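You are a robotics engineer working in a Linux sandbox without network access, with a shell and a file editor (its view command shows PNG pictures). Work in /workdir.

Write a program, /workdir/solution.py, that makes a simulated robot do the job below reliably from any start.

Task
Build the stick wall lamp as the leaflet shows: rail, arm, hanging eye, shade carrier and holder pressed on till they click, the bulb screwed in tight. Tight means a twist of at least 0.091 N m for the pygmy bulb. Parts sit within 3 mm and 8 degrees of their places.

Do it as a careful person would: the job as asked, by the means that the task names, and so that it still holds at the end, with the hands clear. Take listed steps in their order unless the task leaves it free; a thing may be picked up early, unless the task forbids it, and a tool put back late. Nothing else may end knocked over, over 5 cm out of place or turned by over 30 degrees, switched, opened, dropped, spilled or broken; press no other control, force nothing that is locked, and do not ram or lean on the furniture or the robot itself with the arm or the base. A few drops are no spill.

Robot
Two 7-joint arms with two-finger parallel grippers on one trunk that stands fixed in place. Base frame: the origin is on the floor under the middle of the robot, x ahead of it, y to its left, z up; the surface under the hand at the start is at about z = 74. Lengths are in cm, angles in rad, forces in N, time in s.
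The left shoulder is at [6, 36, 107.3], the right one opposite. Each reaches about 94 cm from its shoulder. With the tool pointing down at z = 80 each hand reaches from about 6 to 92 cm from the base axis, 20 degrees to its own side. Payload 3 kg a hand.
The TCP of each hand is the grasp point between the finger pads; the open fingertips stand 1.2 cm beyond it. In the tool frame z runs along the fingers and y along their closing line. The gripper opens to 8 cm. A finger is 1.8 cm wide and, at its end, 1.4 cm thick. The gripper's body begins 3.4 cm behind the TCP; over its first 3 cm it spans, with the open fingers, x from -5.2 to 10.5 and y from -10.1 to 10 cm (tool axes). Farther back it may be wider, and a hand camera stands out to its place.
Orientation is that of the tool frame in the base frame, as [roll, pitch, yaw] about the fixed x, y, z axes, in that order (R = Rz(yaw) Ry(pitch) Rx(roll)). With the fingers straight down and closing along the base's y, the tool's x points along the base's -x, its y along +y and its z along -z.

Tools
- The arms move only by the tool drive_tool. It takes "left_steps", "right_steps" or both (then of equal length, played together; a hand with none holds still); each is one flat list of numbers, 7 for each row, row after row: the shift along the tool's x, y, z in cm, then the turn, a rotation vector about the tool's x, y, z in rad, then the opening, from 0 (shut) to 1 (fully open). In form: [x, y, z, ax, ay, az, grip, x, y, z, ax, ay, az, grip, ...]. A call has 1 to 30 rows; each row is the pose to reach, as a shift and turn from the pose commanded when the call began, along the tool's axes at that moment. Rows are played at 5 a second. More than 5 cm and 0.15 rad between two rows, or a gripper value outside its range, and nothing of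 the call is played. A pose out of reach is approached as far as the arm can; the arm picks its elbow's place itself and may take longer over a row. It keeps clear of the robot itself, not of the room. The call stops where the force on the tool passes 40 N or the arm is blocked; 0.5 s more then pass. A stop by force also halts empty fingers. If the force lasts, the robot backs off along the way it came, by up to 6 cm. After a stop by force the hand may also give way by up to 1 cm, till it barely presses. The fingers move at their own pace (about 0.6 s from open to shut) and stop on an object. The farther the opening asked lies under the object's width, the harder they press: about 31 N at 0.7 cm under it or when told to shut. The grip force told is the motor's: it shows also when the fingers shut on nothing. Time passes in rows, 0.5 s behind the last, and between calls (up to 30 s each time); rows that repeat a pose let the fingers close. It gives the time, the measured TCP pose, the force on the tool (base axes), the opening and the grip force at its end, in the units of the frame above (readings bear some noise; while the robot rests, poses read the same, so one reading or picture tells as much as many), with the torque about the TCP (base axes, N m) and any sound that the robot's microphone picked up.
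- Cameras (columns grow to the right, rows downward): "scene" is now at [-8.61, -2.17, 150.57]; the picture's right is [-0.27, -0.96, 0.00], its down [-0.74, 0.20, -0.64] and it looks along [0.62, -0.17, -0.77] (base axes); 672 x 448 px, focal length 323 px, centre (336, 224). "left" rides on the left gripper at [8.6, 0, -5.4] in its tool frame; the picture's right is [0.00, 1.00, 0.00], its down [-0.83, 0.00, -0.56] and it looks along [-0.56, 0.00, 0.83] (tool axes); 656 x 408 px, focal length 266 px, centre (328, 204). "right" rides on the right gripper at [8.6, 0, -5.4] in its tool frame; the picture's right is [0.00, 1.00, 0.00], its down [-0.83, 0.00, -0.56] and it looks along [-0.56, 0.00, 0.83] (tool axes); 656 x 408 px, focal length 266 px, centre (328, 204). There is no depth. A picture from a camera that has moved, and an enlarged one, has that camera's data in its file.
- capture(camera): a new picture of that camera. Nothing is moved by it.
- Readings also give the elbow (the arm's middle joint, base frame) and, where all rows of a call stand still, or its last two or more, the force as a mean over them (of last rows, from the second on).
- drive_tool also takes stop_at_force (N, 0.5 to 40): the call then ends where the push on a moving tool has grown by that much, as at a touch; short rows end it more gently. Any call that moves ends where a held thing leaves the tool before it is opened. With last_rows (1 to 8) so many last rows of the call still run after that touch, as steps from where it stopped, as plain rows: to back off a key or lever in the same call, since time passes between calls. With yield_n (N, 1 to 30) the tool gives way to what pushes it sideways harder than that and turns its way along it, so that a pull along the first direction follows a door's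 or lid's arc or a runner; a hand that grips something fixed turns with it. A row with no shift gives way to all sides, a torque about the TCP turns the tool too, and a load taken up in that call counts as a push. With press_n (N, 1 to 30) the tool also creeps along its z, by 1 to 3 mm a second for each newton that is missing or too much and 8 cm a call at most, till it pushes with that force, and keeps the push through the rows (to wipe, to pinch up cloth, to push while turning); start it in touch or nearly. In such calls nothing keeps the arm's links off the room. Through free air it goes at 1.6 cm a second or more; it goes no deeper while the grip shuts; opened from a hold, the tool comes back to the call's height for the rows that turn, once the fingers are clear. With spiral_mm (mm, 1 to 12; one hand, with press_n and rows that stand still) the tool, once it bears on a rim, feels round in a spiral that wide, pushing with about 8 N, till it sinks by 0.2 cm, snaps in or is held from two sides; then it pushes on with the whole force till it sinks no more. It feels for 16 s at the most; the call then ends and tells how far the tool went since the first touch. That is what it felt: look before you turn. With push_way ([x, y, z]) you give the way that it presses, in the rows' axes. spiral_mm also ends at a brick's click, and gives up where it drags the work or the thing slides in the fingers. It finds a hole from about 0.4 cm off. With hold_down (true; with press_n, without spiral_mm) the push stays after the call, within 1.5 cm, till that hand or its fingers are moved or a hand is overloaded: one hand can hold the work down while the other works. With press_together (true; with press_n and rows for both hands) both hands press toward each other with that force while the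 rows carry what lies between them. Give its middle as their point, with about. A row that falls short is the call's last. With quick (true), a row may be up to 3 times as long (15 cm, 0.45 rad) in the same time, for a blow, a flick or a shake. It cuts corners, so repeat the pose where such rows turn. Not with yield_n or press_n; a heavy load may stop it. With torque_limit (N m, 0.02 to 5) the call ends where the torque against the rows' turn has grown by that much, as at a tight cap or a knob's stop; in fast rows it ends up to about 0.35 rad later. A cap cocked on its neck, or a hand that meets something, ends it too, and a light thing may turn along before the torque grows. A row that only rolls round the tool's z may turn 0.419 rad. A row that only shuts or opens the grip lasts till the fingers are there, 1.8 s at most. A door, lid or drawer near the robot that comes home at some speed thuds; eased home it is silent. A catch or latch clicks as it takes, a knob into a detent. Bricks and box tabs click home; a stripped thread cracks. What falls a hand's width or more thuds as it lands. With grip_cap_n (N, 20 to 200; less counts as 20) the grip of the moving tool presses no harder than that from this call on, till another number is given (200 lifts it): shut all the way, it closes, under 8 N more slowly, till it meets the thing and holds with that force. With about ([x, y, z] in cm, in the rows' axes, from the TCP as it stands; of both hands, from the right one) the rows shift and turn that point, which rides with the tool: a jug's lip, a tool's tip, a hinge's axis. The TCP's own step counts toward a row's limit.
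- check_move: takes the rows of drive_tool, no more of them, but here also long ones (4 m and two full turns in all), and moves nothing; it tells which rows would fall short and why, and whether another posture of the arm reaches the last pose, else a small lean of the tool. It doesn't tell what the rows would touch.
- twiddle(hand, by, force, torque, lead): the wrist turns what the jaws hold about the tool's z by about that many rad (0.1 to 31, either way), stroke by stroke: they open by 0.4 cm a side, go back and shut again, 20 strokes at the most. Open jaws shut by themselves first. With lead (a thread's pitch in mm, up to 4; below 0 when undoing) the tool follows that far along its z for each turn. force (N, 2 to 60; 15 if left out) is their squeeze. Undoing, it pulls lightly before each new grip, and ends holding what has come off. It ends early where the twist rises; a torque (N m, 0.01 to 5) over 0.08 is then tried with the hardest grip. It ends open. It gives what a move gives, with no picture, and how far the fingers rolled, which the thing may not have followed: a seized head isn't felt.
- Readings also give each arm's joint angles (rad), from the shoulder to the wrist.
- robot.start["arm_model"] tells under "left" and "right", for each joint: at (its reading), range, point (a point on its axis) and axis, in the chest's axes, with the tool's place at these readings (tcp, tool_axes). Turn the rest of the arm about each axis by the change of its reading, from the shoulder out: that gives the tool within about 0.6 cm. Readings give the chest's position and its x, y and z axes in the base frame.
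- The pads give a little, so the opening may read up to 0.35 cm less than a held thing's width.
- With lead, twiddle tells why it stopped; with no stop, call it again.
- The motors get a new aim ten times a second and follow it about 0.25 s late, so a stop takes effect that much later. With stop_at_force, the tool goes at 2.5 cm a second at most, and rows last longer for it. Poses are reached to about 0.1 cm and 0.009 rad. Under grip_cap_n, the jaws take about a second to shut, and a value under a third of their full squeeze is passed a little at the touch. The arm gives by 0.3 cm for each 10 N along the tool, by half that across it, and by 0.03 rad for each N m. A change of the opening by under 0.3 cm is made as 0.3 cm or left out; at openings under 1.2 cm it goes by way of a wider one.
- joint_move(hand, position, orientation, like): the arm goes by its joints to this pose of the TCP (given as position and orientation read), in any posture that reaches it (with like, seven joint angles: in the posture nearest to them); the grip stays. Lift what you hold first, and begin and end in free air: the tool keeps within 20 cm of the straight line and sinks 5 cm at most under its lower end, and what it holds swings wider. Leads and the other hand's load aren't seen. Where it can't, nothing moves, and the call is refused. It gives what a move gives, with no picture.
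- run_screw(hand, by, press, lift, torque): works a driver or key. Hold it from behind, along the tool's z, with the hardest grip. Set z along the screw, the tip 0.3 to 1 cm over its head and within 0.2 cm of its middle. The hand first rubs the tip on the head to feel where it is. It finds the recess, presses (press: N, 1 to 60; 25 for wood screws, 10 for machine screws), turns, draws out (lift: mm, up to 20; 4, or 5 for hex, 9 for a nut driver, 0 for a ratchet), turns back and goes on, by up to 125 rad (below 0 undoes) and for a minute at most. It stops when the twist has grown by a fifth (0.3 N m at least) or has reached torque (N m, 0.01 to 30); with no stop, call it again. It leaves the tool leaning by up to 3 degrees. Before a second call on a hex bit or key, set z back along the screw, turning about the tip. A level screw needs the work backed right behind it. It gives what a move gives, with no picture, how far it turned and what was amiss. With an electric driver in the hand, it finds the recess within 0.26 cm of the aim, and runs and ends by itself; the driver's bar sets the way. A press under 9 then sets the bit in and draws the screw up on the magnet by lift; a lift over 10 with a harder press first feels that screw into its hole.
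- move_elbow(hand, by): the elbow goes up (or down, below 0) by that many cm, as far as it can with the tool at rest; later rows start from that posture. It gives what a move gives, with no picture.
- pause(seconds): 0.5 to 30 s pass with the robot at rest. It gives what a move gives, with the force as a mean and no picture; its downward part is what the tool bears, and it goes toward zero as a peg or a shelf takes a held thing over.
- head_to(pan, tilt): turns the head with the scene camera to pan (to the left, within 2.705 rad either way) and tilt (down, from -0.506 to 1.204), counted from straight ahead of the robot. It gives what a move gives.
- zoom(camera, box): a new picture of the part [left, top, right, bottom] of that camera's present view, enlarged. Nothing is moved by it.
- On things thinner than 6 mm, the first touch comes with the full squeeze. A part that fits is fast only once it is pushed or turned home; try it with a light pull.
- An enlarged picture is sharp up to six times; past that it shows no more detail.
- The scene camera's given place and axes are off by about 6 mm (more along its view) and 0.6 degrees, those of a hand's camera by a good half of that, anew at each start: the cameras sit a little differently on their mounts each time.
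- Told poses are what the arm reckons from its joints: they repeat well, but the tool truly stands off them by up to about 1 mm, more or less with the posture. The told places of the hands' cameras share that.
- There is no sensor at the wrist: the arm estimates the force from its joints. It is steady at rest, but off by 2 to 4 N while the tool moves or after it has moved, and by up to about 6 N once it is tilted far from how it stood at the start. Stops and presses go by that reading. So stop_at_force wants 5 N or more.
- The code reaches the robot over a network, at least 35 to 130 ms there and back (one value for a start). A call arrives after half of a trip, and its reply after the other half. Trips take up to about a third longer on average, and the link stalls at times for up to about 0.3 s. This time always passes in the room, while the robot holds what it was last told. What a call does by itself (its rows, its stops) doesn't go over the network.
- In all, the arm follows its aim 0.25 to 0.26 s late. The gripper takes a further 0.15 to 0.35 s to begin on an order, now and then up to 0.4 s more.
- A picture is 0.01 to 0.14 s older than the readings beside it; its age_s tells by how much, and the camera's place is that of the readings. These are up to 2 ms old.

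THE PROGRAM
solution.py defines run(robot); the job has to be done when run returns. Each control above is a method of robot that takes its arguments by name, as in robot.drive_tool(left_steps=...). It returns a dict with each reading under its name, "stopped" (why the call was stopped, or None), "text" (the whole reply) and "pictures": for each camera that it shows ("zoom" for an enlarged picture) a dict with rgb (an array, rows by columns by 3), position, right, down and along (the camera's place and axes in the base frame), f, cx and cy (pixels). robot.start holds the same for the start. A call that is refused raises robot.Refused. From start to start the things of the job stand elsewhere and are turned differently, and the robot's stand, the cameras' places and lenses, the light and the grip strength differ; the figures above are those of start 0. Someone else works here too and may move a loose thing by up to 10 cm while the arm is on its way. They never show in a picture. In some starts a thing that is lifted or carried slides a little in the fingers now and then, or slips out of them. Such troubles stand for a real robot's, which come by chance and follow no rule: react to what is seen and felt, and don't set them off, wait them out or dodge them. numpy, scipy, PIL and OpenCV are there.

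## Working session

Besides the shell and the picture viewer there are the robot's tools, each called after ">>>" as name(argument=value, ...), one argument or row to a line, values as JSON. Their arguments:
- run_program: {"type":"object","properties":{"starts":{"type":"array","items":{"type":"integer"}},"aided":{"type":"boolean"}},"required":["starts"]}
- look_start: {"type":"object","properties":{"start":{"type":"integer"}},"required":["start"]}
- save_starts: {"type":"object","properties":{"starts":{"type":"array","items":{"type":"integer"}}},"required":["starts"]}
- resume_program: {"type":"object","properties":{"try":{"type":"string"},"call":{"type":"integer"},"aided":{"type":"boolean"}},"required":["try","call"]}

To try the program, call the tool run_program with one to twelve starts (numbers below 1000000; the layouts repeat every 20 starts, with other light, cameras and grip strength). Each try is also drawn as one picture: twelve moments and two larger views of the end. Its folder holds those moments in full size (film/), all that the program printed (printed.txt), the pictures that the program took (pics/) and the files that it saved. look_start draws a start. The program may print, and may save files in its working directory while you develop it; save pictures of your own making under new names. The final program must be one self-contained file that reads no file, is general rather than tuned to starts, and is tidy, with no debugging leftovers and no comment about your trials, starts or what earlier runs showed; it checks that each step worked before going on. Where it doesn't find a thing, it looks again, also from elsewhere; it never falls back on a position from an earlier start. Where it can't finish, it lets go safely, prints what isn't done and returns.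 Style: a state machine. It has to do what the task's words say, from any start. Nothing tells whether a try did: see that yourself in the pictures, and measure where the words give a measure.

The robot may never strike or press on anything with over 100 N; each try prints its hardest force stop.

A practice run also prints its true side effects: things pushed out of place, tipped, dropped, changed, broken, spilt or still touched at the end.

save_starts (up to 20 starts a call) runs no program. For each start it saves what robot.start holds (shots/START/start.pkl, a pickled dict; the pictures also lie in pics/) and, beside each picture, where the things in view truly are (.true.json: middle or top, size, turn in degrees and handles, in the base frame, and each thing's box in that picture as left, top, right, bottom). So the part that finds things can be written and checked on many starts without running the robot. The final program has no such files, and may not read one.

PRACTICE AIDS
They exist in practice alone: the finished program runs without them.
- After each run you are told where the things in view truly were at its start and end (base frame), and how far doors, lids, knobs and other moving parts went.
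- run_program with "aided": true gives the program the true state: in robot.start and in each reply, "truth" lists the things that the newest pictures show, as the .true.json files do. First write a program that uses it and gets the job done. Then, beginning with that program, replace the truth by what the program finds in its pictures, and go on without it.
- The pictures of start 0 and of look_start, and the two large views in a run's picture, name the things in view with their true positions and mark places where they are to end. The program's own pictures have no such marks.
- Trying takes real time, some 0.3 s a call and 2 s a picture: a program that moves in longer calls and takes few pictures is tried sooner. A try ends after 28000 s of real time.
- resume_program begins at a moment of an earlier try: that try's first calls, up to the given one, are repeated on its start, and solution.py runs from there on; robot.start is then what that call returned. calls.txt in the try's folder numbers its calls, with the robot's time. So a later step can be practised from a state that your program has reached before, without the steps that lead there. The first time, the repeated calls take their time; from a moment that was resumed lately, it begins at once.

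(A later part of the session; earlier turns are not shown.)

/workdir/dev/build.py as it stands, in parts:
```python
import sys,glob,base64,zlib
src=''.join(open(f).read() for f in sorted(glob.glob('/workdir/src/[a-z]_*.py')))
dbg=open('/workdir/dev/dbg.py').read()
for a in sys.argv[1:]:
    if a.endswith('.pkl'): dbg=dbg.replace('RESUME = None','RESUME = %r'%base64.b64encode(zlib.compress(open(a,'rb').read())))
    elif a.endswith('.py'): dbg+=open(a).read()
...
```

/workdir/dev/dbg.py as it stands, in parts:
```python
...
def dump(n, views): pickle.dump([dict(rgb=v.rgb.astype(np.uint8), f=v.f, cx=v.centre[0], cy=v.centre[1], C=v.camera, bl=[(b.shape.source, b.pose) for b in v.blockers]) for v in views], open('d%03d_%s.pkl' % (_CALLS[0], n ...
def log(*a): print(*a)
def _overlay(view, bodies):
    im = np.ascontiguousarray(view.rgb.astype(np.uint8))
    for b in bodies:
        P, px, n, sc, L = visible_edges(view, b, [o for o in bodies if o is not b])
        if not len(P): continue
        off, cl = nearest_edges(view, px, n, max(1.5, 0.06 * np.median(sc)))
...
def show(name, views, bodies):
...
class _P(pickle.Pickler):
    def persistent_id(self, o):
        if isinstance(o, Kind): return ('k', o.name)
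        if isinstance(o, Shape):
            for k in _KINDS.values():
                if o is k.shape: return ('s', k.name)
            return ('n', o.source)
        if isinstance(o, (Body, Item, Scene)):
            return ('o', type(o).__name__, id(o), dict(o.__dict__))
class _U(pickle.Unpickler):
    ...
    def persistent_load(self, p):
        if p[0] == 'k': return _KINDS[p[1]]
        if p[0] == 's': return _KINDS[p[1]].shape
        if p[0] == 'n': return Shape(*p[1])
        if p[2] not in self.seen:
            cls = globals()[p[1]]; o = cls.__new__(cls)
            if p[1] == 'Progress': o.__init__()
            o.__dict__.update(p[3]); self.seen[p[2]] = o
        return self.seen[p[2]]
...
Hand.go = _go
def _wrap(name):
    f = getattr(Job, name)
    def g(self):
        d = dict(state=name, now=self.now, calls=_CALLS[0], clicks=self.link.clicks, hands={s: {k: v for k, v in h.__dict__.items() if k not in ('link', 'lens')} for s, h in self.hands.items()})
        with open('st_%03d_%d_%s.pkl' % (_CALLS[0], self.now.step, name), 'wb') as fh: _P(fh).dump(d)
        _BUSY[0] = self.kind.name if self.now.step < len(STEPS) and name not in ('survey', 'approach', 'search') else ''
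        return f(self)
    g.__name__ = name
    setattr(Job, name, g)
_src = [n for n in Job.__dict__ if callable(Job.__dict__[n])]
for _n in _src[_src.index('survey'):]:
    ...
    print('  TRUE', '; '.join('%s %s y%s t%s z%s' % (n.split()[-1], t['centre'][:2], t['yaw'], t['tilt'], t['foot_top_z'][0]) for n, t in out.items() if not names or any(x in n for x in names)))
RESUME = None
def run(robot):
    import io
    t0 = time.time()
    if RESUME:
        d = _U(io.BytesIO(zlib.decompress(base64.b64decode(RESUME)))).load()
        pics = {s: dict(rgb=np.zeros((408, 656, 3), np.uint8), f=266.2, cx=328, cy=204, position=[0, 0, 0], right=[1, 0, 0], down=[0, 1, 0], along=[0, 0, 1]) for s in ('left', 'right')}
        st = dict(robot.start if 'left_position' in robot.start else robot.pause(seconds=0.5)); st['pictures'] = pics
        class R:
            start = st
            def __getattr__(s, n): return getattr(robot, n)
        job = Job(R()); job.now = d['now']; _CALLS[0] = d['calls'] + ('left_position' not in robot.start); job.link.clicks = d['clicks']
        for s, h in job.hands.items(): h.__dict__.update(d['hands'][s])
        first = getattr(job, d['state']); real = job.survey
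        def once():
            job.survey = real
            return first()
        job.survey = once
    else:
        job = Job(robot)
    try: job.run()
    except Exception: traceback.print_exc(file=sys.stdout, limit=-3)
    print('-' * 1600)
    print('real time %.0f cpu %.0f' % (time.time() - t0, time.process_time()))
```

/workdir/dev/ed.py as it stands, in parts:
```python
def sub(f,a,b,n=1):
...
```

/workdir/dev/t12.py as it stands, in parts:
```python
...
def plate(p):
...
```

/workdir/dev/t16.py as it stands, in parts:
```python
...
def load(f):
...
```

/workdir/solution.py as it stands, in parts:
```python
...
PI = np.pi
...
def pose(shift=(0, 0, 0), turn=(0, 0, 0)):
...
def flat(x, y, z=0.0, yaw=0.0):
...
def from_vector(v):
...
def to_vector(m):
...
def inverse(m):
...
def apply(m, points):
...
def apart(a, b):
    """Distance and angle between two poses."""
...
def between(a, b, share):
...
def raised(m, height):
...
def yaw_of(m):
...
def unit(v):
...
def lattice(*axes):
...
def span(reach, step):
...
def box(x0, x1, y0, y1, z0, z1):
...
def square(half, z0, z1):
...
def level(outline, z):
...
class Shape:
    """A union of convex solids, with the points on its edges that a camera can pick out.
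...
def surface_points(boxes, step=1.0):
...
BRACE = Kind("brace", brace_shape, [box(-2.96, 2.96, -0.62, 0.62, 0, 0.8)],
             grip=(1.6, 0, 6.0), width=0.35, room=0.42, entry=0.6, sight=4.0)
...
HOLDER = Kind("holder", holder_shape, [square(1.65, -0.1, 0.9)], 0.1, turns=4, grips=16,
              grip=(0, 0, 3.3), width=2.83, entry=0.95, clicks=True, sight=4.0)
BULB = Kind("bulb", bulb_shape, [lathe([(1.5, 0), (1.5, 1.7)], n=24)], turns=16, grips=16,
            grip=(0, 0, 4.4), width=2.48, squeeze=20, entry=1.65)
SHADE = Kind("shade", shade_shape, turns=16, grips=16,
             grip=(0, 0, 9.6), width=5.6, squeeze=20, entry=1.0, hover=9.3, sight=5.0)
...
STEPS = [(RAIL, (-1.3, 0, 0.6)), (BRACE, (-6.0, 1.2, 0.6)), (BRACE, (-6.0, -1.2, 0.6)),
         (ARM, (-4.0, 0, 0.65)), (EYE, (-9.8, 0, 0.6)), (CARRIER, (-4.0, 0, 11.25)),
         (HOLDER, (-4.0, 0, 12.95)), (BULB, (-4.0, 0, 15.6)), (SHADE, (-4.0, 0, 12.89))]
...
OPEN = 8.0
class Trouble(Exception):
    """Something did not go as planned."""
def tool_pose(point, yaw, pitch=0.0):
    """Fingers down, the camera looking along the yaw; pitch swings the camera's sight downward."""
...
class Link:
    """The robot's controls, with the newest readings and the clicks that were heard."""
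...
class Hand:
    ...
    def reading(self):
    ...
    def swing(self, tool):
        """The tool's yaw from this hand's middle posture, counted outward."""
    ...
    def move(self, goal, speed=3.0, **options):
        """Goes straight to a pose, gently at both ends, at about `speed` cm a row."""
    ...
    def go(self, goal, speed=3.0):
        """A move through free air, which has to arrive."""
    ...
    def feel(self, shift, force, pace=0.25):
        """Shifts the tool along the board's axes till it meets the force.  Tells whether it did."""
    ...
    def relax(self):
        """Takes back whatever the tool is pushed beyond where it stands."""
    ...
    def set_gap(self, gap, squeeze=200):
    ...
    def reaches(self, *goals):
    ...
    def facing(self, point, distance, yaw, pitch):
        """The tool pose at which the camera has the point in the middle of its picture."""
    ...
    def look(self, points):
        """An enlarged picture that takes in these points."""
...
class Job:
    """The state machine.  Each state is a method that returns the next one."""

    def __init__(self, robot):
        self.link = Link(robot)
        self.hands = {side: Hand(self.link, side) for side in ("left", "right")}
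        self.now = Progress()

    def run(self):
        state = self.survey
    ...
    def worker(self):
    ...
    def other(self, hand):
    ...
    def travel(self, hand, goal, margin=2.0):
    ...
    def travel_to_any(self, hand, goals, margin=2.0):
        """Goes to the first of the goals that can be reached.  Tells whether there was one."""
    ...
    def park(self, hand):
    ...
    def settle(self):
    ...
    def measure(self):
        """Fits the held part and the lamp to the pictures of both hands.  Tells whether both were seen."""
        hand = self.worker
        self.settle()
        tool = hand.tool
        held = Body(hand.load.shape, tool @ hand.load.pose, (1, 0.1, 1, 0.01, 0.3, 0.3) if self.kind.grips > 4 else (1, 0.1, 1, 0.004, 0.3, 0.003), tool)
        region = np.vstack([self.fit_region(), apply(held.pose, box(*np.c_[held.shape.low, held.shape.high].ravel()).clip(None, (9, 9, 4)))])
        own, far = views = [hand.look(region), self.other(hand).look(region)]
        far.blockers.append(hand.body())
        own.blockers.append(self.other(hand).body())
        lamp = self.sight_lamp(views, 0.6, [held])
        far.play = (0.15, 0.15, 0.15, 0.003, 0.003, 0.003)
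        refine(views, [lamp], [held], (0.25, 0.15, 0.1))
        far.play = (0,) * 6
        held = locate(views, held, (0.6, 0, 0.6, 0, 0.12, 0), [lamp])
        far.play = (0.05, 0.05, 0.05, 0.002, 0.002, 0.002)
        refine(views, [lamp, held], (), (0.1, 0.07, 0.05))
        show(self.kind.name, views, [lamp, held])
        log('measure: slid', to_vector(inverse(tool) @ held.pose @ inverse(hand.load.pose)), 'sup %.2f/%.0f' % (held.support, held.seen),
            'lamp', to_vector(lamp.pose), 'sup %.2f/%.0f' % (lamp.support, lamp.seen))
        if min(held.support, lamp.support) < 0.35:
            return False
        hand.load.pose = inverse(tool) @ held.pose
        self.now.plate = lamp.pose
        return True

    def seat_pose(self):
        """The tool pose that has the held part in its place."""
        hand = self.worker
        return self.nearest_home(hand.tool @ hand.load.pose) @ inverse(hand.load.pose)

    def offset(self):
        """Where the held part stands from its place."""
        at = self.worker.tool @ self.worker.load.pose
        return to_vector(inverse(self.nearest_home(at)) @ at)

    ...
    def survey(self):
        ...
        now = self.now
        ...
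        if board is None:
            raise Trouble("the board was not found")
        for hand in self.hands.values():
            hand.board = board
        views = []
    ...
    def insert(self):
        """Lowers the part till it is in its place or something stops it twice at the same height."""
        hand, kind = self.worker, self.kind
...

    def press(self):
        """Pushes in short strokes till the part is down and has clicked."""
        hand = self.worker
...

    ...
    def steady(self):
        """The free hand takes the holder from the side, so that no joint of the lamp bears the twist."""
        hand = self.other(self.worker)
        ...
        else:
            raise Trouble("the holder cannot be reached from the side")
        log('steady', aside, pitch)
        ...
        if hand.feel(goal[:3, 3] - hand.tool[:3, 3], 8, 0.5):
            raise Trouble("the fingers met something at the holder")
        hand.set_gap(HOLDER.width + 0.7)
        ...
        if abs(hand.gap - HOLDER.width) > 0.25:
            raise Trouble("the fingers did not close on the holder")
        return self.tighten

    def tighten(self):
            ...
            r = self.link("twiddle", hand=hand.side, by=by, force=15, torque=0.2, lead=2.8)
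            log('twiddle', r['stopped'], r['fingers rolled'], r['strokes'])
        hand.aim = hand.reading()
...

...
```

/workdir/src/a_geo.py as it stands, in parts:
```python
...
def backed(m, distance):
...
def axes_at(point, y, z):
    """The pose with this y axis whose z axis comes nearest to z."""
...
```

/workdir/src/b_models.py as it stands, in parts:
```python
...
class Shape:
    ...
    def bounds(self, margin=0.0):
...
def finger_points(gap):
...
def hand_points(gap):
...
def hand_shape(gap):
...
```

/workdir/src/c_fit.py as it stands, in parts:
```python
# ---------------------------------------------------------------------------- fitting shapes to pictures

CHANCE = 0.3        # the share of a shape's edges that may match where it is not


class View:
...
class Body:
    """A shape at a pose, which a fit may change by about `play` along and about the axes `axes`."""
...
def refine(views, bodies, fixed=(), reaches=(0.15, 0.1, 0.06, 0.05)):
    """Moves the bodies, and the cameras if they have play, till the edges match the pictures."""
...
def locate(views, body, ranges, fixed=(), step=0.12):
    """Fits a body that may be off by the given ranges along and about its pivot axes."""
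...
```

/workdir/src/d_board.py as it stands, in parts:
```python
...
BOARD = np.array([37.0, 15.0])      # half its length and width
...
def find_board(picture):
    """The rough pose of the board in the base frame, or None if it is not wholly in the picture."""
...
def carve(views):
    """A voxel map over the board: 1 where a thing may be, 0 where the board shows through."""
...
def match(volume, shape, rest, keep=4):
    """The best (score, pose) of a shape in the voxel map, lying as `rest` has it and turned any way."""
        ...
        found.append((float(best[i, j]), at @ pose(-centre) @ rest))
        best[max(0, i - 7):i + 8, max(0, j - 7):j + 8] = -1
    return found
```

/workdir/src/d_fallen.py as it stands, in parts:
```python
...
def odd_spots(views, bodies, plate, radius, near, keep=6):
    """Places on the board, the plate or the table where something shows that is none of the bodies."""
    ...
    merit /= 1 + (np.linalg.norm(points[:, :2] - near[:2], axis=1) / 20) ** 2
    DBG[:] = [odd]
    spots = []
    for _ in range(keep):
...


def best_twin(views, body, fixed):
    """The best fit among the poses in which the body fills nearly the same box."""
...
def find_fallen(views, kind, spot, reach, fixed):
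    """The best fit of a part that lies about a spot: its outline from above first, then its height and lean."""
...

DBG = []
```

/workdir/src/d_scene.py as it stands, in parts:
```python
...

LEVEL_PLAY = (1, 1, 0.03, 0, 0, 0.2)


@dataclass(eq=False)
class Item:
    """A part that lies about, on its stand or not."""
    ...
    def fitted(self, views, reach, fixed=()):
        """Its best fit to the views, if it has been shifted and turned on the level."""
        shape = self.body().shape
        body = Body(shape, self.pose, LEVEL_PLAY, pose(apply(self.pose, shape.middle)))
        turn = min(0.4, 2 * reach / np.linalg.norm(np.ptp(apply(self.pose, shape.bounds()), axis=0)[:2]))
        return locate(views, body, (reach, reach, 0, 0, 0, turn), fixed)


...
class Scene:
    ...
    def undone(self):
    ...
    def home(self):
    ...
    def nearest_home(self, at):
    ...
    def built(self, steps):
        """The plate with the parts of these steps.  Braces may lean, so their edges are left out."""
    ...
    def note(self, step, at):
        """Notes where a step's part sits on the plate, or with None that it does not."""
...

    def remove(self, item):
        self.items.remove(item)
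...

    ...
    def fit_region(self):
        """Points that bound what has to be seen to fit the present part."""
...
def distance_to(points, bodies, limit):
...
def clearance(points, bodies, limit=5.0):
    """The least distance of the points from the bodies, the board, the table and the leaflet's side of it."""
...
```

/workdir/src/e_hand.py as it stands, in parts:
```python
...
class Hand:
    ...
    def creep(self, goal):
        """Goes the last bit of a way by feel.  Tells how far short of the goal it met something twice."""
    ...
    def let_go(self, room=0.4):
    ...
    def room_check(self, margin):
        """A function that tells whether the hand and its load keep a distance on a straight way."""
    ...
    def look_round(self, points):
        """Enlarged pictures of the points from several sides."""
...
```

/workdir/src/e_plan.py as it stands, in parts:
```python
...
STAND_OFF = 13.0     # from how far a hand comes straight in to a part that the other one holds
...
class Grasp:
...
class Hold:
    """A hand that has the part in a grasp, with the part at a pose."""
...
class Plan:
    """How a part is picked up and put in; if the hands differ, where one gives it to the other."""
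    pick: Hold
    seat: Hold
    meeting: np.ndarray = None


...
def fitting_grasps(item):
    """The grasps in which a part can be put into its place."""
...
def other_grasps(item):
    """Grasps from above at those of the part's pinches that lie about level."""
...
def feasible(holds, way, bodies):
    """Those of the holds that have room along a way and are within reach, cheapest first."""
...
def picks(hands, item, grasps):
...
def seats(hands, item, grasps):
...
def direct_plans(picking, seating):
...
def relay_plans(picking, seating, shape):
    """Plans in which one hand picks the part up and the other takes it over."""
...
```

```bash
cd /workdir && python3 - <<'EOF'
import sys; sys.path.insert(0,'dev')
from ed import sub
sub('d_board.py','''        best[max(0, i - 7):i + 8, max(0, j - 7):j + 8] = -1
    return found
''','''        best[max(0, i - 7):i + 8, max(0, j - 7):j + 8] = -1
    return found


def fit_level(views, shape, at, reach, turn=0.4, fixed=()):
    """The best fit of a shape that has been shifted and turned on the level."""
    body = Body(shape, at, (1, 1, 0.03, 0, 0, 0.2), pose(apply(at, shape.middle)))
    turn = min(turn, 2 * reach / np.linalg.norm(np.ptp(apply(at, shape.bounds()), axis=0)[:2]))
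    return locate(views, body, (reach, reach, 0, 0, 0, turn), fixed)


def find_standing(views, volume, shape, height, flips):
    """(merit, fit) of an upright shape wherever the voxel map may hold it."""
    found, middle = match(volume, shape, flat(0, 0, height)), pose(shape.middle)
    for score, at in found:
        if score > found[0][0] - 0.2:
            fits = [fit_level(views, shape, at @ middle @ flat(0, 0, 0, flip) @ inverse(middle), 0.5) for flip in flips]
            best = max(fits, key=lambda fit: fit.support)
            log('  standing %.2f %.2f/%.0f' % (score, best.support, best.seen), to_vector(best.pose)[[0, 1, 5]])
            if best.support > SURE:
                yield score + best.support, best
''')
sub('c_fit.py','''CHANCE = 0.3        # the share of a shape's edges that may match where it is not
''','''CHANCE = 0.3        # the share of a shape's edges that may match where it is not
SURE = 0.36         # the share from which it counts as seen
''')
sub('d_scene.py','''LEVEL_PLAY = (1, 1, 0.03, 0, 0, 0.2)


''','')
sub('d_scene.py','''        """Its best fit to the views, if it has been shifted and turned on the level."""
        shape = self.body().shape
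        body = Body(shape, self.pose, LEVEL_PLAY, pose(apply(self.pose, shape.middle)))
        turn = min(0.4, 2 * reach / np.linalg.norm(np.ptp(apply(self.pose, shape.bounds()), axis=0)[:2]))
        return locate(views, body, (reach, reach, 0, 0, 0, turn), fixed)
''','''        return fit_level(views, self.body().shape, self.pose, reach, min(0.4, PI / self.kind.turns), fixed)
''')
sub('d_scene.py','''    def remove(self, item):''','''    def lacks(self, kind):
        """Whether a part of this kind is neither on the lamp nor known to lie about."""
        return sum(STEPS[step][0] is kind for step in self.undone) > sum(item.kind is kind for item in self.items)

    def remove(self, item):''')
sub('d_fallen.py','''    DBG[:] = [odd]
''','''    picture_of('odd', odd)
''')
sub('d_fallen.py','''

DBG = []
''','')
sub('e_plan.py','''    pick: Hold
    seat: Hold
''','''    pick: Hold
    seat: Hold = None
''')
sub('e_plan.py','''    """How a part is picked up and put in; if the hands differ, where one gives it to the other."""''','''    """How a part is picked up and put in; if the hands differ, where one gives it to the other.

    Without a seat the part is only laid where there is more room."""''')
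open('src/e_plan.py','a').write('''

def plans(hands, item):
    """The ways to go on with a part, the simplest first."""
    fitting = fitting_grasps(item)
    picking, seating = picks(hands, item, fitting), seats(hands, item, fitting)
    yield from direct_plans(picking, seating)[:12]
    picking = sorted(picking + picks(hands, item, other_grasps(item)), key=lambda pick: pick.cost)
    yield from relay_plans(picking, seating, item.kind.shape)
    yield from map(Plan, picking[:12])


def open_places(hand, attitude):
    """Holds in which a hand lays what it has on the board in this attitude, those with most room first."""
    shape, bodies = hand.load.shape, hand.scene.bodies()
    grasp = Grasp(inverse(hand.load.pose), hand.gap, min(OPEN, hand.gap + 0.8))
    rest = pose(-apply(attitude, shape.middle)) @ attitude
    rest = raised(rest, -apply(rest, np.vstack(shape.corners))[:, 2].min())
    outline, holds = surface_points(shape.corners, 2.0), []
    for x, y, yaw in lattice(span(28, 4), np.arange(-9, 7, 3), span(PI - 0.1, PI / 4)):
        at = flat(x, y, 0, yaw) @ rest
        points = apply(at, outline)
        room = min(distance_to(points, bodies, 6.0), (BOARD + 2 - np.abs(points[:, :2])).min())
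        if room > 2.5 and abs(hand.swing(at @ grasp.pose) - 0.8) < 0.8:
            holds.append(Hold(hand, grasp, at, 0.1 * apart(at, hand.held)[0] - room))
    return feasible(holds, lambda tool: [backed(tool, back) for back in (0, 4)], bodies)
''')
EOF
cat > src/f_job.py <<'EOF'
# ---------------------------------------------------------------------------- the job

PATIENCE = 8            # setbacks that are put up with in one step
BULB_PITCH = 2.8        # of its thread, in mm
BULB_TWIST = 0.2        # N m, with a margin over what counts as tight


class Job:
    """The state machine.  Each state is a method that returns the next one."""

    def __init__(self, robot):
        self.link, self.scene = Link(robot), Scene()
        self.hands = [Hand(self.link, side, self.scene) for side in ("left", "right")]
        self.hands[0].partner, self.hands[1].partner = self.hands[::-1]
        self.worker = self.hands[0]
        self.item = self.plan = None
        self.views = []                       # the newest wide views
        self.missed = []                      # tool poses at which the present part was not got
        self.setbacks = [0] * (len(STEPS) + 1)
        self.rounds = 0                       # attempts at what is being done just now
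        self.clicks = 0                       # those heard before the present part came to its place

    def run(self):
        state = self.survey
        while state:
            try:
                state = state()
            except (Trouble, ValueError, LookupError) as trouble:
                print(f"Setback: {trouble}")
                self.setbacks[len(self.scene.placed)] += 1
                state = self.recover if self.troubles <= PATIENCE else self.give_up

    # ---- helpers

    @property
    def kind(self):
        return self.scene.kind

    @property
    def troubles(self):
        return self.setbacks[len(self.scene.placed)]

    def once_more(self, limit, reason):
        self.rounds += 1
        if self.rounds > limit:
            self.rounds = 0
            raise Trouble(reason)

    def sight_board(self):
        return find_board(self.link("capture", camera="scene")["pictures"]["scene"])

    def scan(self):
        self.views = []
        for hand in self.hands:
            if not hand.load:
                hand.partner.park()
                self.views += hand.scan()

    def find_lamp(self, volume):
        found = max(find_standing(self.views, volume, self.scene.lamp, 0, (0, PI)), key=lambda f: f[0], default=None)
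        if found is None:
            raise Trouble("the back plate was not found")
        self.scene.plate = found[1].pose

    def post(self, hand, region, busy=()):
        """Takes a hand to its own side of a region, to watch it, clear of the other one at these poses."""
        spot = region.mean(0)
        points, others = hand_points(hand.gap), [Body(hand_shape(OPEN), tool) for tool in busy]
        rise = 0.45 if spot[2] < 8 else 0.22
        asides = np.roll((0.55, 0.3, 0.8, 0.0), -self.troubles)
        goals = [hand.facing(spot, distance, PI / 2 - hand.sign * (PI / 2 - aside), rise + lift - 0.97)
                 for distance, aside, lift in itertools.product((25, 30, 34), asides, (0, 0.2))]
        bodies = self.scene.bodies()
        free = [goal for goal in goals
                if clearance(apply(goal, points), bodies) > 2.5 and distance_to(apply(goal, points), others, 6) > 4]
        return hand.travel_to_any(free) is not None

    def grip(self, hand, grasp, at):
        """Closes the fingers on the part, which they centre and square between them."""
        hand.set_gap(0, self.kind.squeeze)
        log('gap', hand.gap, 'for', grasp.width)
        if hand.gap < 0.08 or abs(hand.gap - grasp.width) > 0.3:
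            raise Trouble(f"the fingers did not close on the {self.kind.name}")
        off = to_vector(inverse(hand.tool) @ at @ grasp.pose) * (1, 0, 1, 0, 1, 0)
        hand.load = Body(self.kind.shape, from_vector(off) @ inverse(grasp.pose))
        self.worker = hand

    def onward(self):
        """The state that goes on with the part in hand."""
        seat = self.plan.seat
        return self.set_down if seat is None else self.carry if seat.hand is self.worker else self.hand_over

    def look_at(self, points):
        self.link.settle()
        return self.worker.look(points), self.worker.partner.look(points)

    def fit_lamp(self, views, about, fixed, shape=None):
        """Fits the lamp, and lays the second view to the first by it."""
        lamp = self.scene.fit_lamp(views, 0.6, about, fixed, shape)
        views[1].play = (0.15, 0.15, 0.15, 0.003, 0.003, 0.003)
        refine(views, [lamp], fixed, (0.25, 0.15, 0.1))
        views[1].play = (0,) * 6
        return lamp

    def fit_load(self, views, fixed):
        """Fits the held part, which may have slid and swung between the fingers, and spun if it is round."""
        kind, tool, held = self.kind, self.worker.tool, self.worker.held
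        axes = axes_at(tool[:3, 3], tool[:3, 1], (held if kind.round else tool)[:3, 2])
        play = (1, 0.1, 1, 0.05 if kind is BULB else 0.004, 0.3, 0.3 if kind.round else 0.003)
        body = Body(kind.shape, held, play, axes)
        best = locate(views, body, (0.6, 0, 0.6, 0, 0.12, 0), fixed)
        if best.support < 0.55:
            best = max(best, locate(views, body, (1.5, 0, 1.5, 0, 0.6, 0), fixed), key=lambda fit: fit.evidence)
        if kind is HOLDER:
            best = locate(views, best, (0, 0, 0, 0, 0, PI / 4), fixed)
        return best

    def measure(self):
        """Finds where the held part and the lamp are, from the pictures of both hands."""
        hand, scene = self.worker, self.scene
        foot = apply(hand.held, hand.load.shape.bounds().clip(None, (9, 9, 4)))
        views = self.look_at(np.vstack([scene.fit_region(), foot]))
        lamp = self.fit_lamp(views, scene.home[:3, 3], [Body(hand.load.shape, hand.held)])
        held = self.fit_load(views, [lamp])
        views[1].play = (0.05, 0.05, 0.05, 0.002, 0.002, 0.002)
        refine(views, [lamp, held], (), (0.1, 0.07, 0.05))
        show(self.kind.name, views, [lamp, held])
        log('measure: slid', to_vector(inverse(hand.tool) @ held.pose @ inverse(hand.load.pose)), 'sup %.2f/%.0f' % (held.support, held.seen), 'lamp', to_vector(lamp.pose), 'sup %.2f/%.0f' % (lamp.support, lamp.seen))
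        if min(held.support, lamp.support) < SURE:
            raise Trouble(f"the {self.kind.name} and the lamp were not both made out")
        hand.load.pose, scene.plate = inverse(hand.tool) @ held.pose, lamp.pose

    def seat_pose(self):
        """The tool pose that has the held part in its place."""
        seat = self.plan.seat
        homes = [home @ inverse(self.worker.load.pose) for home in self.scene.homes()]
        return min(homes, key=lambda tool: apart(tool, seat.tool)[1])

    def offset(self):
        """Where the held part stands from its place."""
        held = self.worker.held
        return to_vector(inverse(self.scene.nearest_home(held)) @ held)

    def note_placed(self, at):
        scene = self.scene
        step = scene.undone[0]
        scene.note(step, inverse(scene.plate) @ scene.nearest_home(at))
        self.rounds = 0
        return step

    def inspect(self, views, steps):
        """How far the parts of these steps stand from their places; None for one that does not show there."""
        scene = self.scene
        rest = scene.built(set(scene.placed) - set(steps))
        parts = [Body(STEPS[step][0].shape, scene.plate @ scene.placed[step]) for step in steps]
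        lamp = self.fit_lamp(views, parts[0].pose[:3, 3], parts, rest)
        if lamp.support < SURE:
            raise Trouble("the lamp was not made out")
        scene.plate = lamp.pose
        homes = [scene.plate @ scene.placed[step] for step in steps]
        parts = [Body(part.shape, home, (0.3, 0.1, 0.5, 0.1, 0.05, 0.03), home) for part, home in zip(parts, homes)]
        for k, step in enumerate(steps):
            ranges = (0.2, 0, 0.4, 0.18, 0, 0) if STEPS[step][0] is BRACE else (0.2, 0.2, 0.8, 0, 0, 0)
            parts[k] = locate(views, parts[k], ranges, [lamp, *parts[:k], *parts[k + 1:]])
        show('inspect', views, [lamp, *parts])
        log('inspect', *[(to_vector(inverse(h) @ p.pose), '%.2f/%.0f' % (p.support, p.seen)) for h, p in zip(homes, parts)], 'lamp', to_vector(lamp.pose)[[0, 1, 5]], '%.2f' % lamp.support)
        return [to_vector(inverse(home) @ part.pose) if part.support > SURE else None for home, part in zip(homes, parts)]

    def undo(self, step):
        self.scene.last_seen = apply(self.scene.plate, STEPS[step][1])
        self.scene.note(step, None)
        raise Trouble(f"the {STEPS[step][0].name} does not sit in its place")

    def withdraw(self, hand):
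        """Takes a hand back by feel till it is clear of the things and of the other hand."""
        hand.relax()
        if not hand.load and hand.opening < hand.gap - 0.1:
            hand.let_go()
        for _ in range(5):
            if hand.room_check(2.0)(hand.tool, hand.tool, 2.0):
                break
            hand.move(raised(hand.tool, 3) if hand.load else backed(hand.tool, 3), 1.0, stop_at_force=12)

    # ---- states: finding things

    def survey(self):
        """Finds the board, calibrates the hand cameras, and finds the plate and the parts on their stands."""
        board = self.sight_board()
        for pan in (0.0, -0.5, 0.5):
            if board is None:
                self.link("head_to", pan=pan, tilt=0.85)
                board = self.sight_board()
        if board is None:
            for hand in self.hands:
                hand.move(inverse(hand.board) @ pose((-4, 5 * hand.sign, 5)) @ hand.reading(), stop_at_force=10)
            raise Trouble("the board was not found")
        for hand in self.hands:
            hand.board = board
        self.scan()
        scene, volume = self.scene, carve(self.views)
        self.find_lamp(volume)
        found = [(merit, Item(kind, fit.pose, True)) for kind in dict(STEPS) for merit, fit in
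                 find_standing(self.views, volume, kind.stored, kind.stand_z, (0, PI) if kind.turns == 1 else (0,))]
        for _, item in sorted(found, key=lambda option: -option[0]):
            if scene.lacks(item.kind) and distance_to(apply(item.pose, [item.kind.shape.middle]), scene.bodies(), 2) > 1:
                scene.items.append(item)
        return self.approach

    def recover(self):
        """Frees the hands from whatever they were at."""
        self.link.settle()
        if self.scene.plate is None:
            return self.survey
        for hand in sorted(self.hands, key=lambda hand: hand.load is not None):
            self.withdraw(hand)
        return self.search

    def search(self):
        """Looks the board over again, and forgets the parts that are not where they were."""
        scene, board = self.scene, self.sight_board()
        if board is not None and apart(board, self.worker.board)[0] > 3:
            for hand in self.hands:
                hand.board = board
        self.scan()
        lamp = scene.fit_lamp(self.views, 1.0, scene.plate[:3, 3])
        log('search: lamp', to_vector(lamp.pose), '%.2f' % lamp.support)
        if lamp.support > SURE + 0.1:
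            scene.plate = lamp.pose
        else:
            self.find_lamp(carve(self.views))
        if self.worker.load:
            if self.troubles > PATIENCE / 2:
                self.plan.seat = None
            return self.onward()
        for item in list(scene.items):
            fit = item.fitted(self.views, 0.5, scene.bodies(item)[-1:])
            log('  ', item.kind.name, '%.2f/%.0f' % (fit.support, fit.seen), to_vector(inverse(item.pose) @ fit.pose))
            if item.stored and fit.support > SURE:
                item.pose = fit.pose
            else:
                scene.remove(item)
        return self.approach if scene.undone else self.review

    def hunt(self):
        """Looks closely wherever the missing part may lie, from where it was last seen outward."""
        scene, kind = self.scene, self.kind
        radius, bodies, best = kind.shape.radius, scene.bodies(), None
        spots = odd_spots(self.views, bodies, scene.plate, radius, scene.last_seen)
        if np.linalg.norm((scene.last_seen - scene.home[:3, 3])[:2]) < 3:
            spots.insert(0, scene.home[:3, 3])
        log('hunt', kind.name, scene.last_seen, np.array(spots).round(1).tolist())
        for spot in spots:
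            hand, reach = self.hands[int(spot[0] > 0)], max(3.0, 0.7 * radius)
            hand.partner.park()
            views = hand.look_round(spot + square(radius + 0.7 * reach, 0, radius))
            dump('hunt', views)
            fit = find_fallen(views, kind, spot, reach, bodies) if len(views) > 1 else None
            log('  spot', spot, len(views), fit and (to_vector(fit.pose), '%.2f/%.0f' % (fit.support, fit.seen)))
            if fit is None or fit.support < CHANCE:
                continue
            views += hand.look_round(apply(fit.pose, kind.shape.bounds(0.7)))
            fit = best_twin(views, fit, bodies)
            show('hunt', views[-3:], [fit])
            log('  closer', to_vector(fit.pose), '%.2f/%.0f' % (fit.support, fit.seen))
            if fit.support > SURE and (best is None or fit.evidence > best.evidence):
                best = fit
            if best and best.support > 0.55:
                break
        if best is None:
            raise Trouble(f"the {kind.name} was not found")
        if kind is SHADE and best.pose[2, 2] < 0:
            best.pose = best.pose @ pose(2 * kind.shape.middle, PI * X)
        distance, angle = apart(scene.nearest_home(best.pose), best.pose)
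        if kind in (BRACE, SHADE) and distance < 0.2 and angle < 0.07:
            self.note_placed(best.pose)
            return self.review
        scene.items.append(Item(kind, best.pose, False))
        return self.approach

    # ---- states: taking a part

    def approach(self):
        """Chooses how to take the next part, goes before it and looks at it closely."""
        scene, kind = self.scene, self.kind
        log('=====', kind.name, self.link.readings['t'])
        if scene.lacks(kind):
            return self.hunt
        item = min((item for item in scene.items if item.kind is kind), key=lambda item: (item.stored, -item.pose[1, 3]))
        for plan in plans(self.hands, item):
            hand, tool, seat = plan.pick.hand, plan.pick.tool, plan.seat
            if any(apart(tool, missed)[0] < 0.4 and apart(tool, missed)[1] < 0.1 for missed in self.missed):
                continue
            if not hand.reaches(tool):
                continue
            direct = seat is not None and seat.hand is hand
            busy = [backed(tool, 4), raised(seat.tool, kind.entry + 0.7)] if direct else []
            if not (direct and self.post(hand.partner, scene.fit_region(), busy)):
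                hand.partner.park()
            hand.set_gap(plan.pick.grasp.opening)
            if hand.travel_to_any([backed(tool, 4)], 1.2) is not None:
                break
        else:
            raise Trouble(f"there is no way to take the {kind.name}")
        log('plan', describe(plan))
        self.item, self.plan, self.worker = item, plan, hand
        self.missed.append(tool)
        self.link.settle()
        view = hand.look(apply(item.pose, item.body().shape.bounds(0.8)))
        fit = item.fitted([view], 0.5, [Body(scene.lamp, scene.plate)])
        show(kind.name, [view], [fit])
        log('sight', to_vector(inverse(item.pose) @ fit.pose), '%.2f/%.0f' % (fit.support, fit.seen))
        if fit.support < SURE:
            raise Trouble(f"the {kind.name} is not where it was")
        item.pose = plan.pick.at = fit.pose
        return self.pick

    def pick(self):
        """Takes the part and lifts it.  For a flat one the fingertips feel for what it lies on."""
        hold, item = self.plan.pick, self.item
        hand = hold.hand
        tips = apply(hold.tool, finger_points(hold.grasp.opening))[:, 2].min()
        over = tips - apply(item.pose, np.vstack(item.kind.shape.corners))[:, 2].min()
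        low = not item.stored and over < 0.25
        hand.go(backed(hold.tool, 2.5))
        if hand.creep(raised(hold.tool, -over - 0.25 if low else 0)) > (0.7 if low else 0.25):
            raise Trouble(f"the fingers met something at the {self.kind.name}")
        if low:
            hand.move(raised(hand.tool, 0.06))
        log('at', to_vector(inverse(hold.tool) @ hand.tool), low, over)
        self.grip(hand, hold.grasp, item.pose)
        self.scene.remove(item)
        self.missed, self.rounds = [], 0
        hand.go(raised(hand.tool, 3.5), 1.0)
        return self.onward()

    def hand_over(self):
        """The other hand takes the part in the grasp in which it can be put in."""
        giver, grasp, meeting = self.worker, self.plan.seat.grasp, self.plan.meeting
        taker = giver.partner
        taker.set_gap(grasp.opening)
        taker.park()
        giver.travel(meeting @ inverse(giver.load.pose), 1.0)
        taker.travel(backed(meeting @ grasp.pose, STAND_OFF), 1.0)
        for back in (5, 2.5):
            views = self.look_at(apply(giver.held, giver.load.shape.bounds(1.0)))
            held = self.fit_load(views, [])
            views[0].play = (0.1, 0.1, 0.1, 0.002, 0.002, 0.002)
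            refine(views, [held], (), (0.15, 0.1, 0.06))
            show('over', views, [held])
            log('hand over', to_vector(inverse(giver.held) @ held.pose), '%.2f/%.0f' % (held.support, held.seen))
            if held.support < SURE:
                raise Trouble(f"the {self.kind.name} was not made out in the fingers")
            giver.load.pose = inverse(giver.tool) @ held.pose
            taker.go(backed(held.pose @ grasp.pose, back), 2.0)
        if taker.creep(held.pose @ grasp.pose) > 0.25:
            raise Trouble(f"the fingers met something at the {self.kind.name}")
        self.grip(taker, grasp, held.pose)
        giver.let_go(0.35)
        giver.go(backed(giver.tool, STAND_OFF), 1.5)
        giver.park()
        return self.carry

    def set_down(self):
        """Lays the part on a free piece of the board, as it lay before."""
        hand = self.worker
        hand.partner.park()
        holds = open_places(hand, self.plan.pick.at)
        if hand.travel_to_any([raised(hold.tool, 2.5) for hold in holds[:20]], 1.0) is None:
            raise Trouble(f"there is no room to set the {self.kind.name} down")
        hand.feel(-3.5 * Z, 6)
        hand.relax()
        self.scene.last_seen = apply(hand.held, hand.load.shape.middle)
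        hand.let_go()
        hand.go(backed(hand.tool, 5), 1.0)
        return self.search

    # ---- states: putting it in

    def carry(self):
        """Brings the part over its place, low for as far as the way is free."""
        hand, kind = self.worker, self.kind
        goal = raised(self.seat_pose(), kind.entry + kind.hover)
        busy = [between(hand.tool, goal, share) for share in (0, 1)]
        if not self.post(hand.partner, self.scene.fit_region(), busy):
            raise Trouble("there is no place for the watching hand")
        way = (hand.tool - goal)[:3, 3]
        if way[2] < -6 and np.linalg.norm(way[:2]) > 19:
            low = pose(np.r_[16 * unit(way[:2]), way[2]]) @ goal
            if hand.room_check(1.0)(hand.tool, low, 1.0) and hand.reaches(low):
                hand.go(low)
        hand.travel(goal, 1.0)
        self.clicks = self.link.clicks
        return self.align

    def align(self):
        """Brings the part square and just over its place, by sight."""
        hand, kind = self.worker, self.kind
        self.once_more(7, f"the {kind.name} does not go in")
        self.measure()
        off = self.offset()
        log('off', off)
        if off[2] > kind.entry + 3:
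            hand.go(raised(self.seat_pose(), off[2]), 0.5)
            hand.feel((kind.entry + 1.0 - off[2]) * Z, 6, 0.5)
            return self.align
        if off[2] < kind.entry:
            hand.go(raised(hand.tool, kind.entry + 0.5 - off[2]), 0.5)
        hand.go(raised(self.seat_pose(), kind.entry + 0.35), 0.5)
        return self.insert if np.abs(off[:2]).max() < 0.3 and np.abs(off[3:]).max() < 0.03 else self.align

    def insert(self):
        """Lowers the part till it is in its place or something stops it twice at the same height."""
        hand, kind = self.worker, self.kind
        height = np.inf
        while height - self.offset()[2] > 0.08 and self.offset()[2] > (0.2 if kind.clicks else 0.06):
            height = self.offset()[2]
            way = (self.seat_pose() - hand.tool)[:3, 3]
            hand.feel(way + 0.2 * unit(way), 6, 0.2)
            log('in', self.offset(), hand.link.readings[hand.side + '_force'], self.link.clicks)
        if self.offset()[2] > (1.2 if kind.clicks or kind is BULB else 0.3):
            return self.align
        return self.press if kind.clicks else self.steady if kind is BULB else self.release

    def press(self):
        """Pushes in short strokes till the part is down and has clicked."""
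        hand = self.worker
        rest, depth = hand.push, self.offset()[2] + 0.45
        for _ in range(8):
            error = (self.seat_pose() - hand.tool)[:2, 3]
            met = hand.feel(np.r_[0.7 * error, -depth], min(36 - hand.push + rest, 30), 0.1)
            log('press', met, self.offset(), hand.link.readings[hand.side + '_force'], self.link.clicks)
            if met or hand.push > 33 or self.link.clicks > self.clicks and self.offset()[2] < 0.2:
                break
            depth = 0.25
        hand.relax()
        return self.release if self.link.clicks > self.clicks else self.align

    def release(self):
        """Lets the part go and sees that it stays in its place."""
        hand, kind, region = self.worker, self.kind, self.scene.fit_region()
        step = self.note_placed(hand.held)
        hand.let_go()
        hand.go(backed(hand.tool, 3.5), 1.0)
        off, = self.inspect(self.look_at(region), [step])
        if not kind.clicks and (off is None or np.linalg.norm(off[:3]) > 0.3):
            self.undo(step)
        return self.review if kind is BRACE or not self.scene.undone else self.approach

    def steady(self):
        """The free hand takes the holder from the side, so that no joint of the lamp bears the twist."""
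        hand, scene = self.worker.partner, self.scene
        barrel = scene.home[:3, 3]
        hand.set_gap(6)
        points, bodies = hand_points(hand.gap), scene.bodies()
        for aside, pitch in itertools.product((0.3, 0.0, 0.6, -0.3), (-PI / 2, -1.35)):
            goal = tool_pose(barrel, PI / 2 - hand.sign * (PI / 2 - aside), pitch)
            way = [backed(goal, back) for back in (16, 4, 0)]
            if all(clearance(apply(stop, points), bodies) > 0.2 for stop in way) and hand.reaches(*way):
                break
        else:
            raise Trouble("the holder cannot be reached from the side")
        hand.travel(way[0])
        hand.go(way[1])
        self.link.settle()
        lamp = scene.fit_lamp([hand.look(barrel + square(4, -8.5, 2.5))], 0.3, barrel)
        shift = apply(lamp.pose @ inverse(scene.plate), barrel) - barrel
        log('steady', aside, pitch, 'shift', shift, lamp.support)
        if lamp.support > 0.45:
            goal[:3, 3] += goal[:3, 1] * (goal[:3, 1] @ shift)
        if hand.creep(goal) > 0.25:
            raise Trouble("the fingers met something at the holder")
        hand.set_gap(HOLDER.width + 0.7)
        hand.set_gap(0)
        if abs(hand.gap - HOLDER.width) > 0.3:
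            raise Trouble("the fingers did not close on the holder")
        return self.tighten

    def tighten(self):
        """Screws the bulb in till the twist rises, and once more to be sure."""
        hand, holding, scene = self.worker, self.worker.partner, self.scene
        height = self.offset()[2]
        axis = flat(*scene.home[:2, 3], 0, yaw_of(hand.tool)) @ pose((0, 0, hand.tool[2, 3]), PI * X)
        hand.let_go(0.3)
        hand.go(axis, 0.3)
        rolled, tight = 0.0, 0
        for _ in range(5):
            reply = self.link("twiddle", hand=hand.side, by=2 if tight else 14, force=15, torque=BULB_TWIST, lead=BULB_PITCH)
            log('twiddle', reply['stopped'], reply['fingers rolled'])
            rolled += abs(reply["fingers rolled"])
            tight = tight + 1 if "twist" in str(reply["stopped"]) else 0
            if tight == 2:
                break
        hand.aim = hand.reading()
        hand.set_gap(5)
        hand.go(raised(hand.tool, 4), 1.0)
        holding.feel(-0.25 * Z, 5, 0.05)
        holding.let_go(0.3)
        holding.set_gap(6)
        region, step = scene.fit_region(), self.note_placed(scene.home)
        holding.go(backed(holding.tool, 12), 1.5)
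        off, = self.inspect(self.look_at(region), [step])
        log('tight', tight, rolled, height)
        if tight < 2 or rolled * BULB_PITCH / 10 / (2 * PI) < 0.25:
            self.undo(step)
        return self.approach

    def review(self):
        """Sees that the braces stand upright in their slots."""
        scene = self.scene
        hand = self.worker = self.hands[int(scene.plate[0, 0] < 0)]
        steps = [step for step in scene.placed if STEPS[step][0] is BRACE]
        region = apply(scene.plate, box(-10, -2, -3, 3, 0, 8))
        if not self.post(hand, region):
            raise Trouble("there is no place from which to see the braces")
        leaning = False
        for step, off in zip(steps, self.inspect(self.look_at(region), steps)):
            if off is None or np.linalg.norm(off[:3]) > 0.3 or off[3] * np.sign(STEPS[step][1][1]) > 0.07:
                self.undo(step)
            leaning |= abs(off[3]) > 0.05
        return self.straighten if leaning else self.approach if scene.undone else self.finish

    def straighten(self):
        """Brings the fingers together about the braces, which tips one that leans outward back upright."""
        hand, scene = self.worker, self.scene
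        self.once_more(3, "the braces do not stay upright")
        holds = [Hold(hand, Grasp(backed(tool_pose((x, 0, z), yaw, pitch), 0.6), 2.9, 5.0, -z), scene.plate)
                 for x, z in ((-5.4, 4.7), (-5.9, 4.0), (-6.4, 3.4)) for yaw in (0, PI) for pitch in span(1.35, 0.15)]
        holds = feasible(holds, lambda tool: [backed(tool, back) for back in (0, 2, 4, 7)], scene.bodies())
        hand.set_gap(5.0)
        before = hand.travel_to_any([backed(hold.tool, 7) for hold in holds[:20]], 1.2)
        if before is None or hand.creep(backed(before, -7)) > 0.3:
            raise Trouble("the braces cannot be reached")
        log('straighten', to_vector(inverse(scene.plate) @ hand.tool))
        for gap in (3.8, 3.3, 2.9, 3.3, 5.0):
            hand.set_gap(gap)
        hand.go(before, 1.5)
        return self.review

    # ---- states: the end

    def finish(self):
        for hand in self.hands:
            hand.park()
        print("The lamp is built.")

    def give_up(self):
        """Puts down what is held, takes the hands clear and tells what is left."""
        steps = [lambda hand=hand: self.withdraw(hand) for hand in self.hands]
        steps += [self.set_down] * bool(self.worker.load) + [hand.park for hand in self.hands]
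        for step in steps if self.scene.plate is not None else ():
            try:
                step()
            except (Trouble, ValueError, LookupError) as trouble:
                print(f"Setback: {trouble}")
        left = [STEPS[step][0].name for step in self.scene.undone] or ["the last check of the braces"]
        print("Not done: " + ", ".join(left))


def run(robot):
    Job(robot).run()
EOF
python3 - <<'EOF'
s=open('/workdir/dev/dbg.py').read()
s=s.replace("def log(*a): print(*a)\n","""def log(*a): print(*a)
def picture_of(n, a): cv2.imwrite('p%03d_%s.png' % (_CALLS[0], n), cv2.resize((a.T[::-1].clip(0, 1) ** .5 * 255).astype(np.uint8), None, fx=3, fy=3))
def describe(p):
    d = lambda h: h and '%s c%.1f lean %.2f sw %.2f w %.2f at %s' % (h.hand.side, h.cost, np.arccos(min(1, -h.tool[2, 2])), h.hand.swing(h.tool), h.grasp.width, h.grasp.pose[:3, 3].round(1))
    return '%s -> %s %s' % (d(p.pick), d(p.seat), '' if p.meeting is None else to_vector(p.meeting).round(1))
""")
s=s.replace("""        if isinstance(o, (Body, Item, Scene)):
            return ('o', type(o).__name__, id(o), dict(o.__dict__))""","""        if isinstance(o, Hand): return ('h', o.side)
        if isinstance(o, (Body, Item, Scene, Plan, Hold, Grasp)):
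            return ('o', type(o).__name__, id(o), dict(o.__dict__))""")
s=s.replace("""        if p[0] == 'n': return Shape(*p[1])
""","""        if p[0] == 'n': return Shape(*p[1])
        if p[0] == 'h': return self.hands[p[1] == 'right']
""")
s=s.replace("            if p[1] == 'Progress': o.__init__()\n","")
a=s.index('def _wrap(name):'); b=s.index('_src = [n')
s=s[:a]+'''_SKIP = ('link', 'lens', 'partner', 'scene', 'arm')
def _wrap(name):
    f = getattr(Job, name)
    def g(self):
        d = dict(state=name, job={k: v for k, v in self.__dict__.items() if k not in ('link', 'hands', 'views', 'survey')}, calls=_CALLS[0], clicks=self.link.clicks, hands=[{k: v for k, v in h.__dict__.items() if k not in _SKIP} for h in self.hands])
        with open('st_%03d_%d_%s.pkl' % (_CALLS[0], len(self.scene.placed), name), 'wb') as fh: _P(fh).dump(d)
        _BUSY[0] = self.kind.name if self.scene.undone and name not in ('survey', 'approach', 'search', 'hunt') else ''
        _STATE[0] = name
        try: return f(self)
        except (ValueError, LookupError): traceback.print_exc(file=sys.stdout, limit=-3); raise
    g.__name__ = name
    setattr(Job, name, g)
_STATE = ['']
'''+s[b:]
a=s.index('    if RESUME:'); b=s.index("    try: job.run()")
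s=s[:a]+'''    if RESUME:
        pics = {s: dict(rgb=np.zeros((408, 656, 3), np.uint8), f=266.2, cx=328, cy=204, position=[0, 0, 0], right=[1, 0, 0], down=[0, 1, 0], along=[0, 0, 1]) for s in ('left', 'right')}
        st = dict(robot.start if 'left_position' in robot.start else robot.pause(seconds=0.5)); st['pictures'] = pics
        old = pickle.loads(base64.b64decode(START))
        st.update({k: old[k] for k in ('arm_model', 'chest position', 'chest axes')})
        for s in pics: pics[s].update(old['lens'][s])
        class R:
            start = st
            def __getattr__(s, n): return getattr(robot, n)
        job = Job(R()); _U.hands = job.hands
        d = _U(io.BytesIO(zlib.decompress(base64.b64decode(RESUME)))).load()
        job.__dict__.update(d['job']); _CALLS[0] = d['calls'] + ('left_position' not in robot.start); job.link.clicks = d['clicks']
        for h, v in zip(job.hands, d['hands']): h.__dict__.update(v); h.scene = job.scene
        first = getattr(job, d['state']); real = job.survey
        def once():
            job.survey = real
            return first()
        job.survey = once
    else:
        job = Job(robot)
        old = {k: robot.start[k] for k in ('arm_model', 'chest position', 'chest axes')}
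        old['lens'] = {h.side: {k: h.lens[k] for k in ('f', 'cx', 'cy')} for h in job.hands}
    pickle.dump(old, open('start_info.pkl', 'wb'))
'''+s[b:]
s=s.replace("RESUME = None\n","RESUME = None\nSTART = None\n")
open('/workdir/dev/dbg.py','w').write(s)
s=open('/workdir/dev/build.py').read()
s=s.replace("""    if a.endswith('.pkl'): dbg=dbg.replace('RESUME = None','RESUME = %r'%base64.b64encode(zlib.compress(open(a,'rb').read())))""","""    if a.endswith('.pkl'): dbg=dbg.replace('RESUME = None','RESUME = %r'%base64.b64encode(zlib.compress(open(a,'rb').read()))).replace('START = None','START = %r'%base64.b64encode(open(os.path.dirname(a)+'/start_info.pkl','rb').read()))""").replace('import sys,','import os,sys,')
s=s.replace("src=''.join(open(f).read() for f","src='\\n\\n\\n'.join(open(f).read().strip('\\n') for f")
open('/workdir/dev/build.py','w').write(s)
EOF
python3 dev/build.py && python3 -c "import solution" && python3 -m pyflakes solution.py 2>/dev/null | head; grep -h -A3 "twiddle" runs/027_start1/printed.txt | head -8
```

```text
(no output)
```

```bash
cd /workdir && grep -h "twiddle" runs/027_*/printed.txt | head -8; ls runs/027_start1 | head -30; cat runs/027_start2/calls.txt | sed -n 1,10p | cut -c1-200
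```

```text
twiddle the twist at the wrist rose to the torque asked for 9.163 7
twiddle the twist at the wrist rose to the torque asked for 0.035 2
twiddle the twist at the wrist rose to the torque asked for 9.425 7
twiddle the twist at the wrist rose to the torque asked for 0.035 2
twiddle the twist at the wrist rose to the torque asked for 9.146 7
twiddle the twist at the wrist rose to the torque asked for 0.035 2
twiddle the twist at the wrist rose to the torque asked for 9.268 6
twiddle the twist at the wrist rose to the torque asked for 0.035 2
calls.txt
d042_scan.pkl
film
film.png
o01_rail.jpg
o02_rail.jpg
o03_rail_done.jpg
o04_brace.jpg
pics
printed.txt
solution.py
st_000_0_survey.pkl
st_042_0_approach.pkl
st_051_0_pick.pkl
st_055_0_carry.pkl
st_058_0_align.pkl
st_062_0_insert.pkl
st_063_0_press.pkl
st_068_0_release.pkl
st_073_1_approach.pkl
st_082_1_pick.pkl
st_086_1_carry.pkl
1 0.1 s capture
2 1.1 s drive_tool
3 3.0 s drive_tool
4 3.1 s check_move
5 4.2 s drive_tool
6 6.6 s drive_tool
7 7.8 s pause
8 7.8 s capture
9 8.2 s check_move
10 9.2 s drive_tool
```

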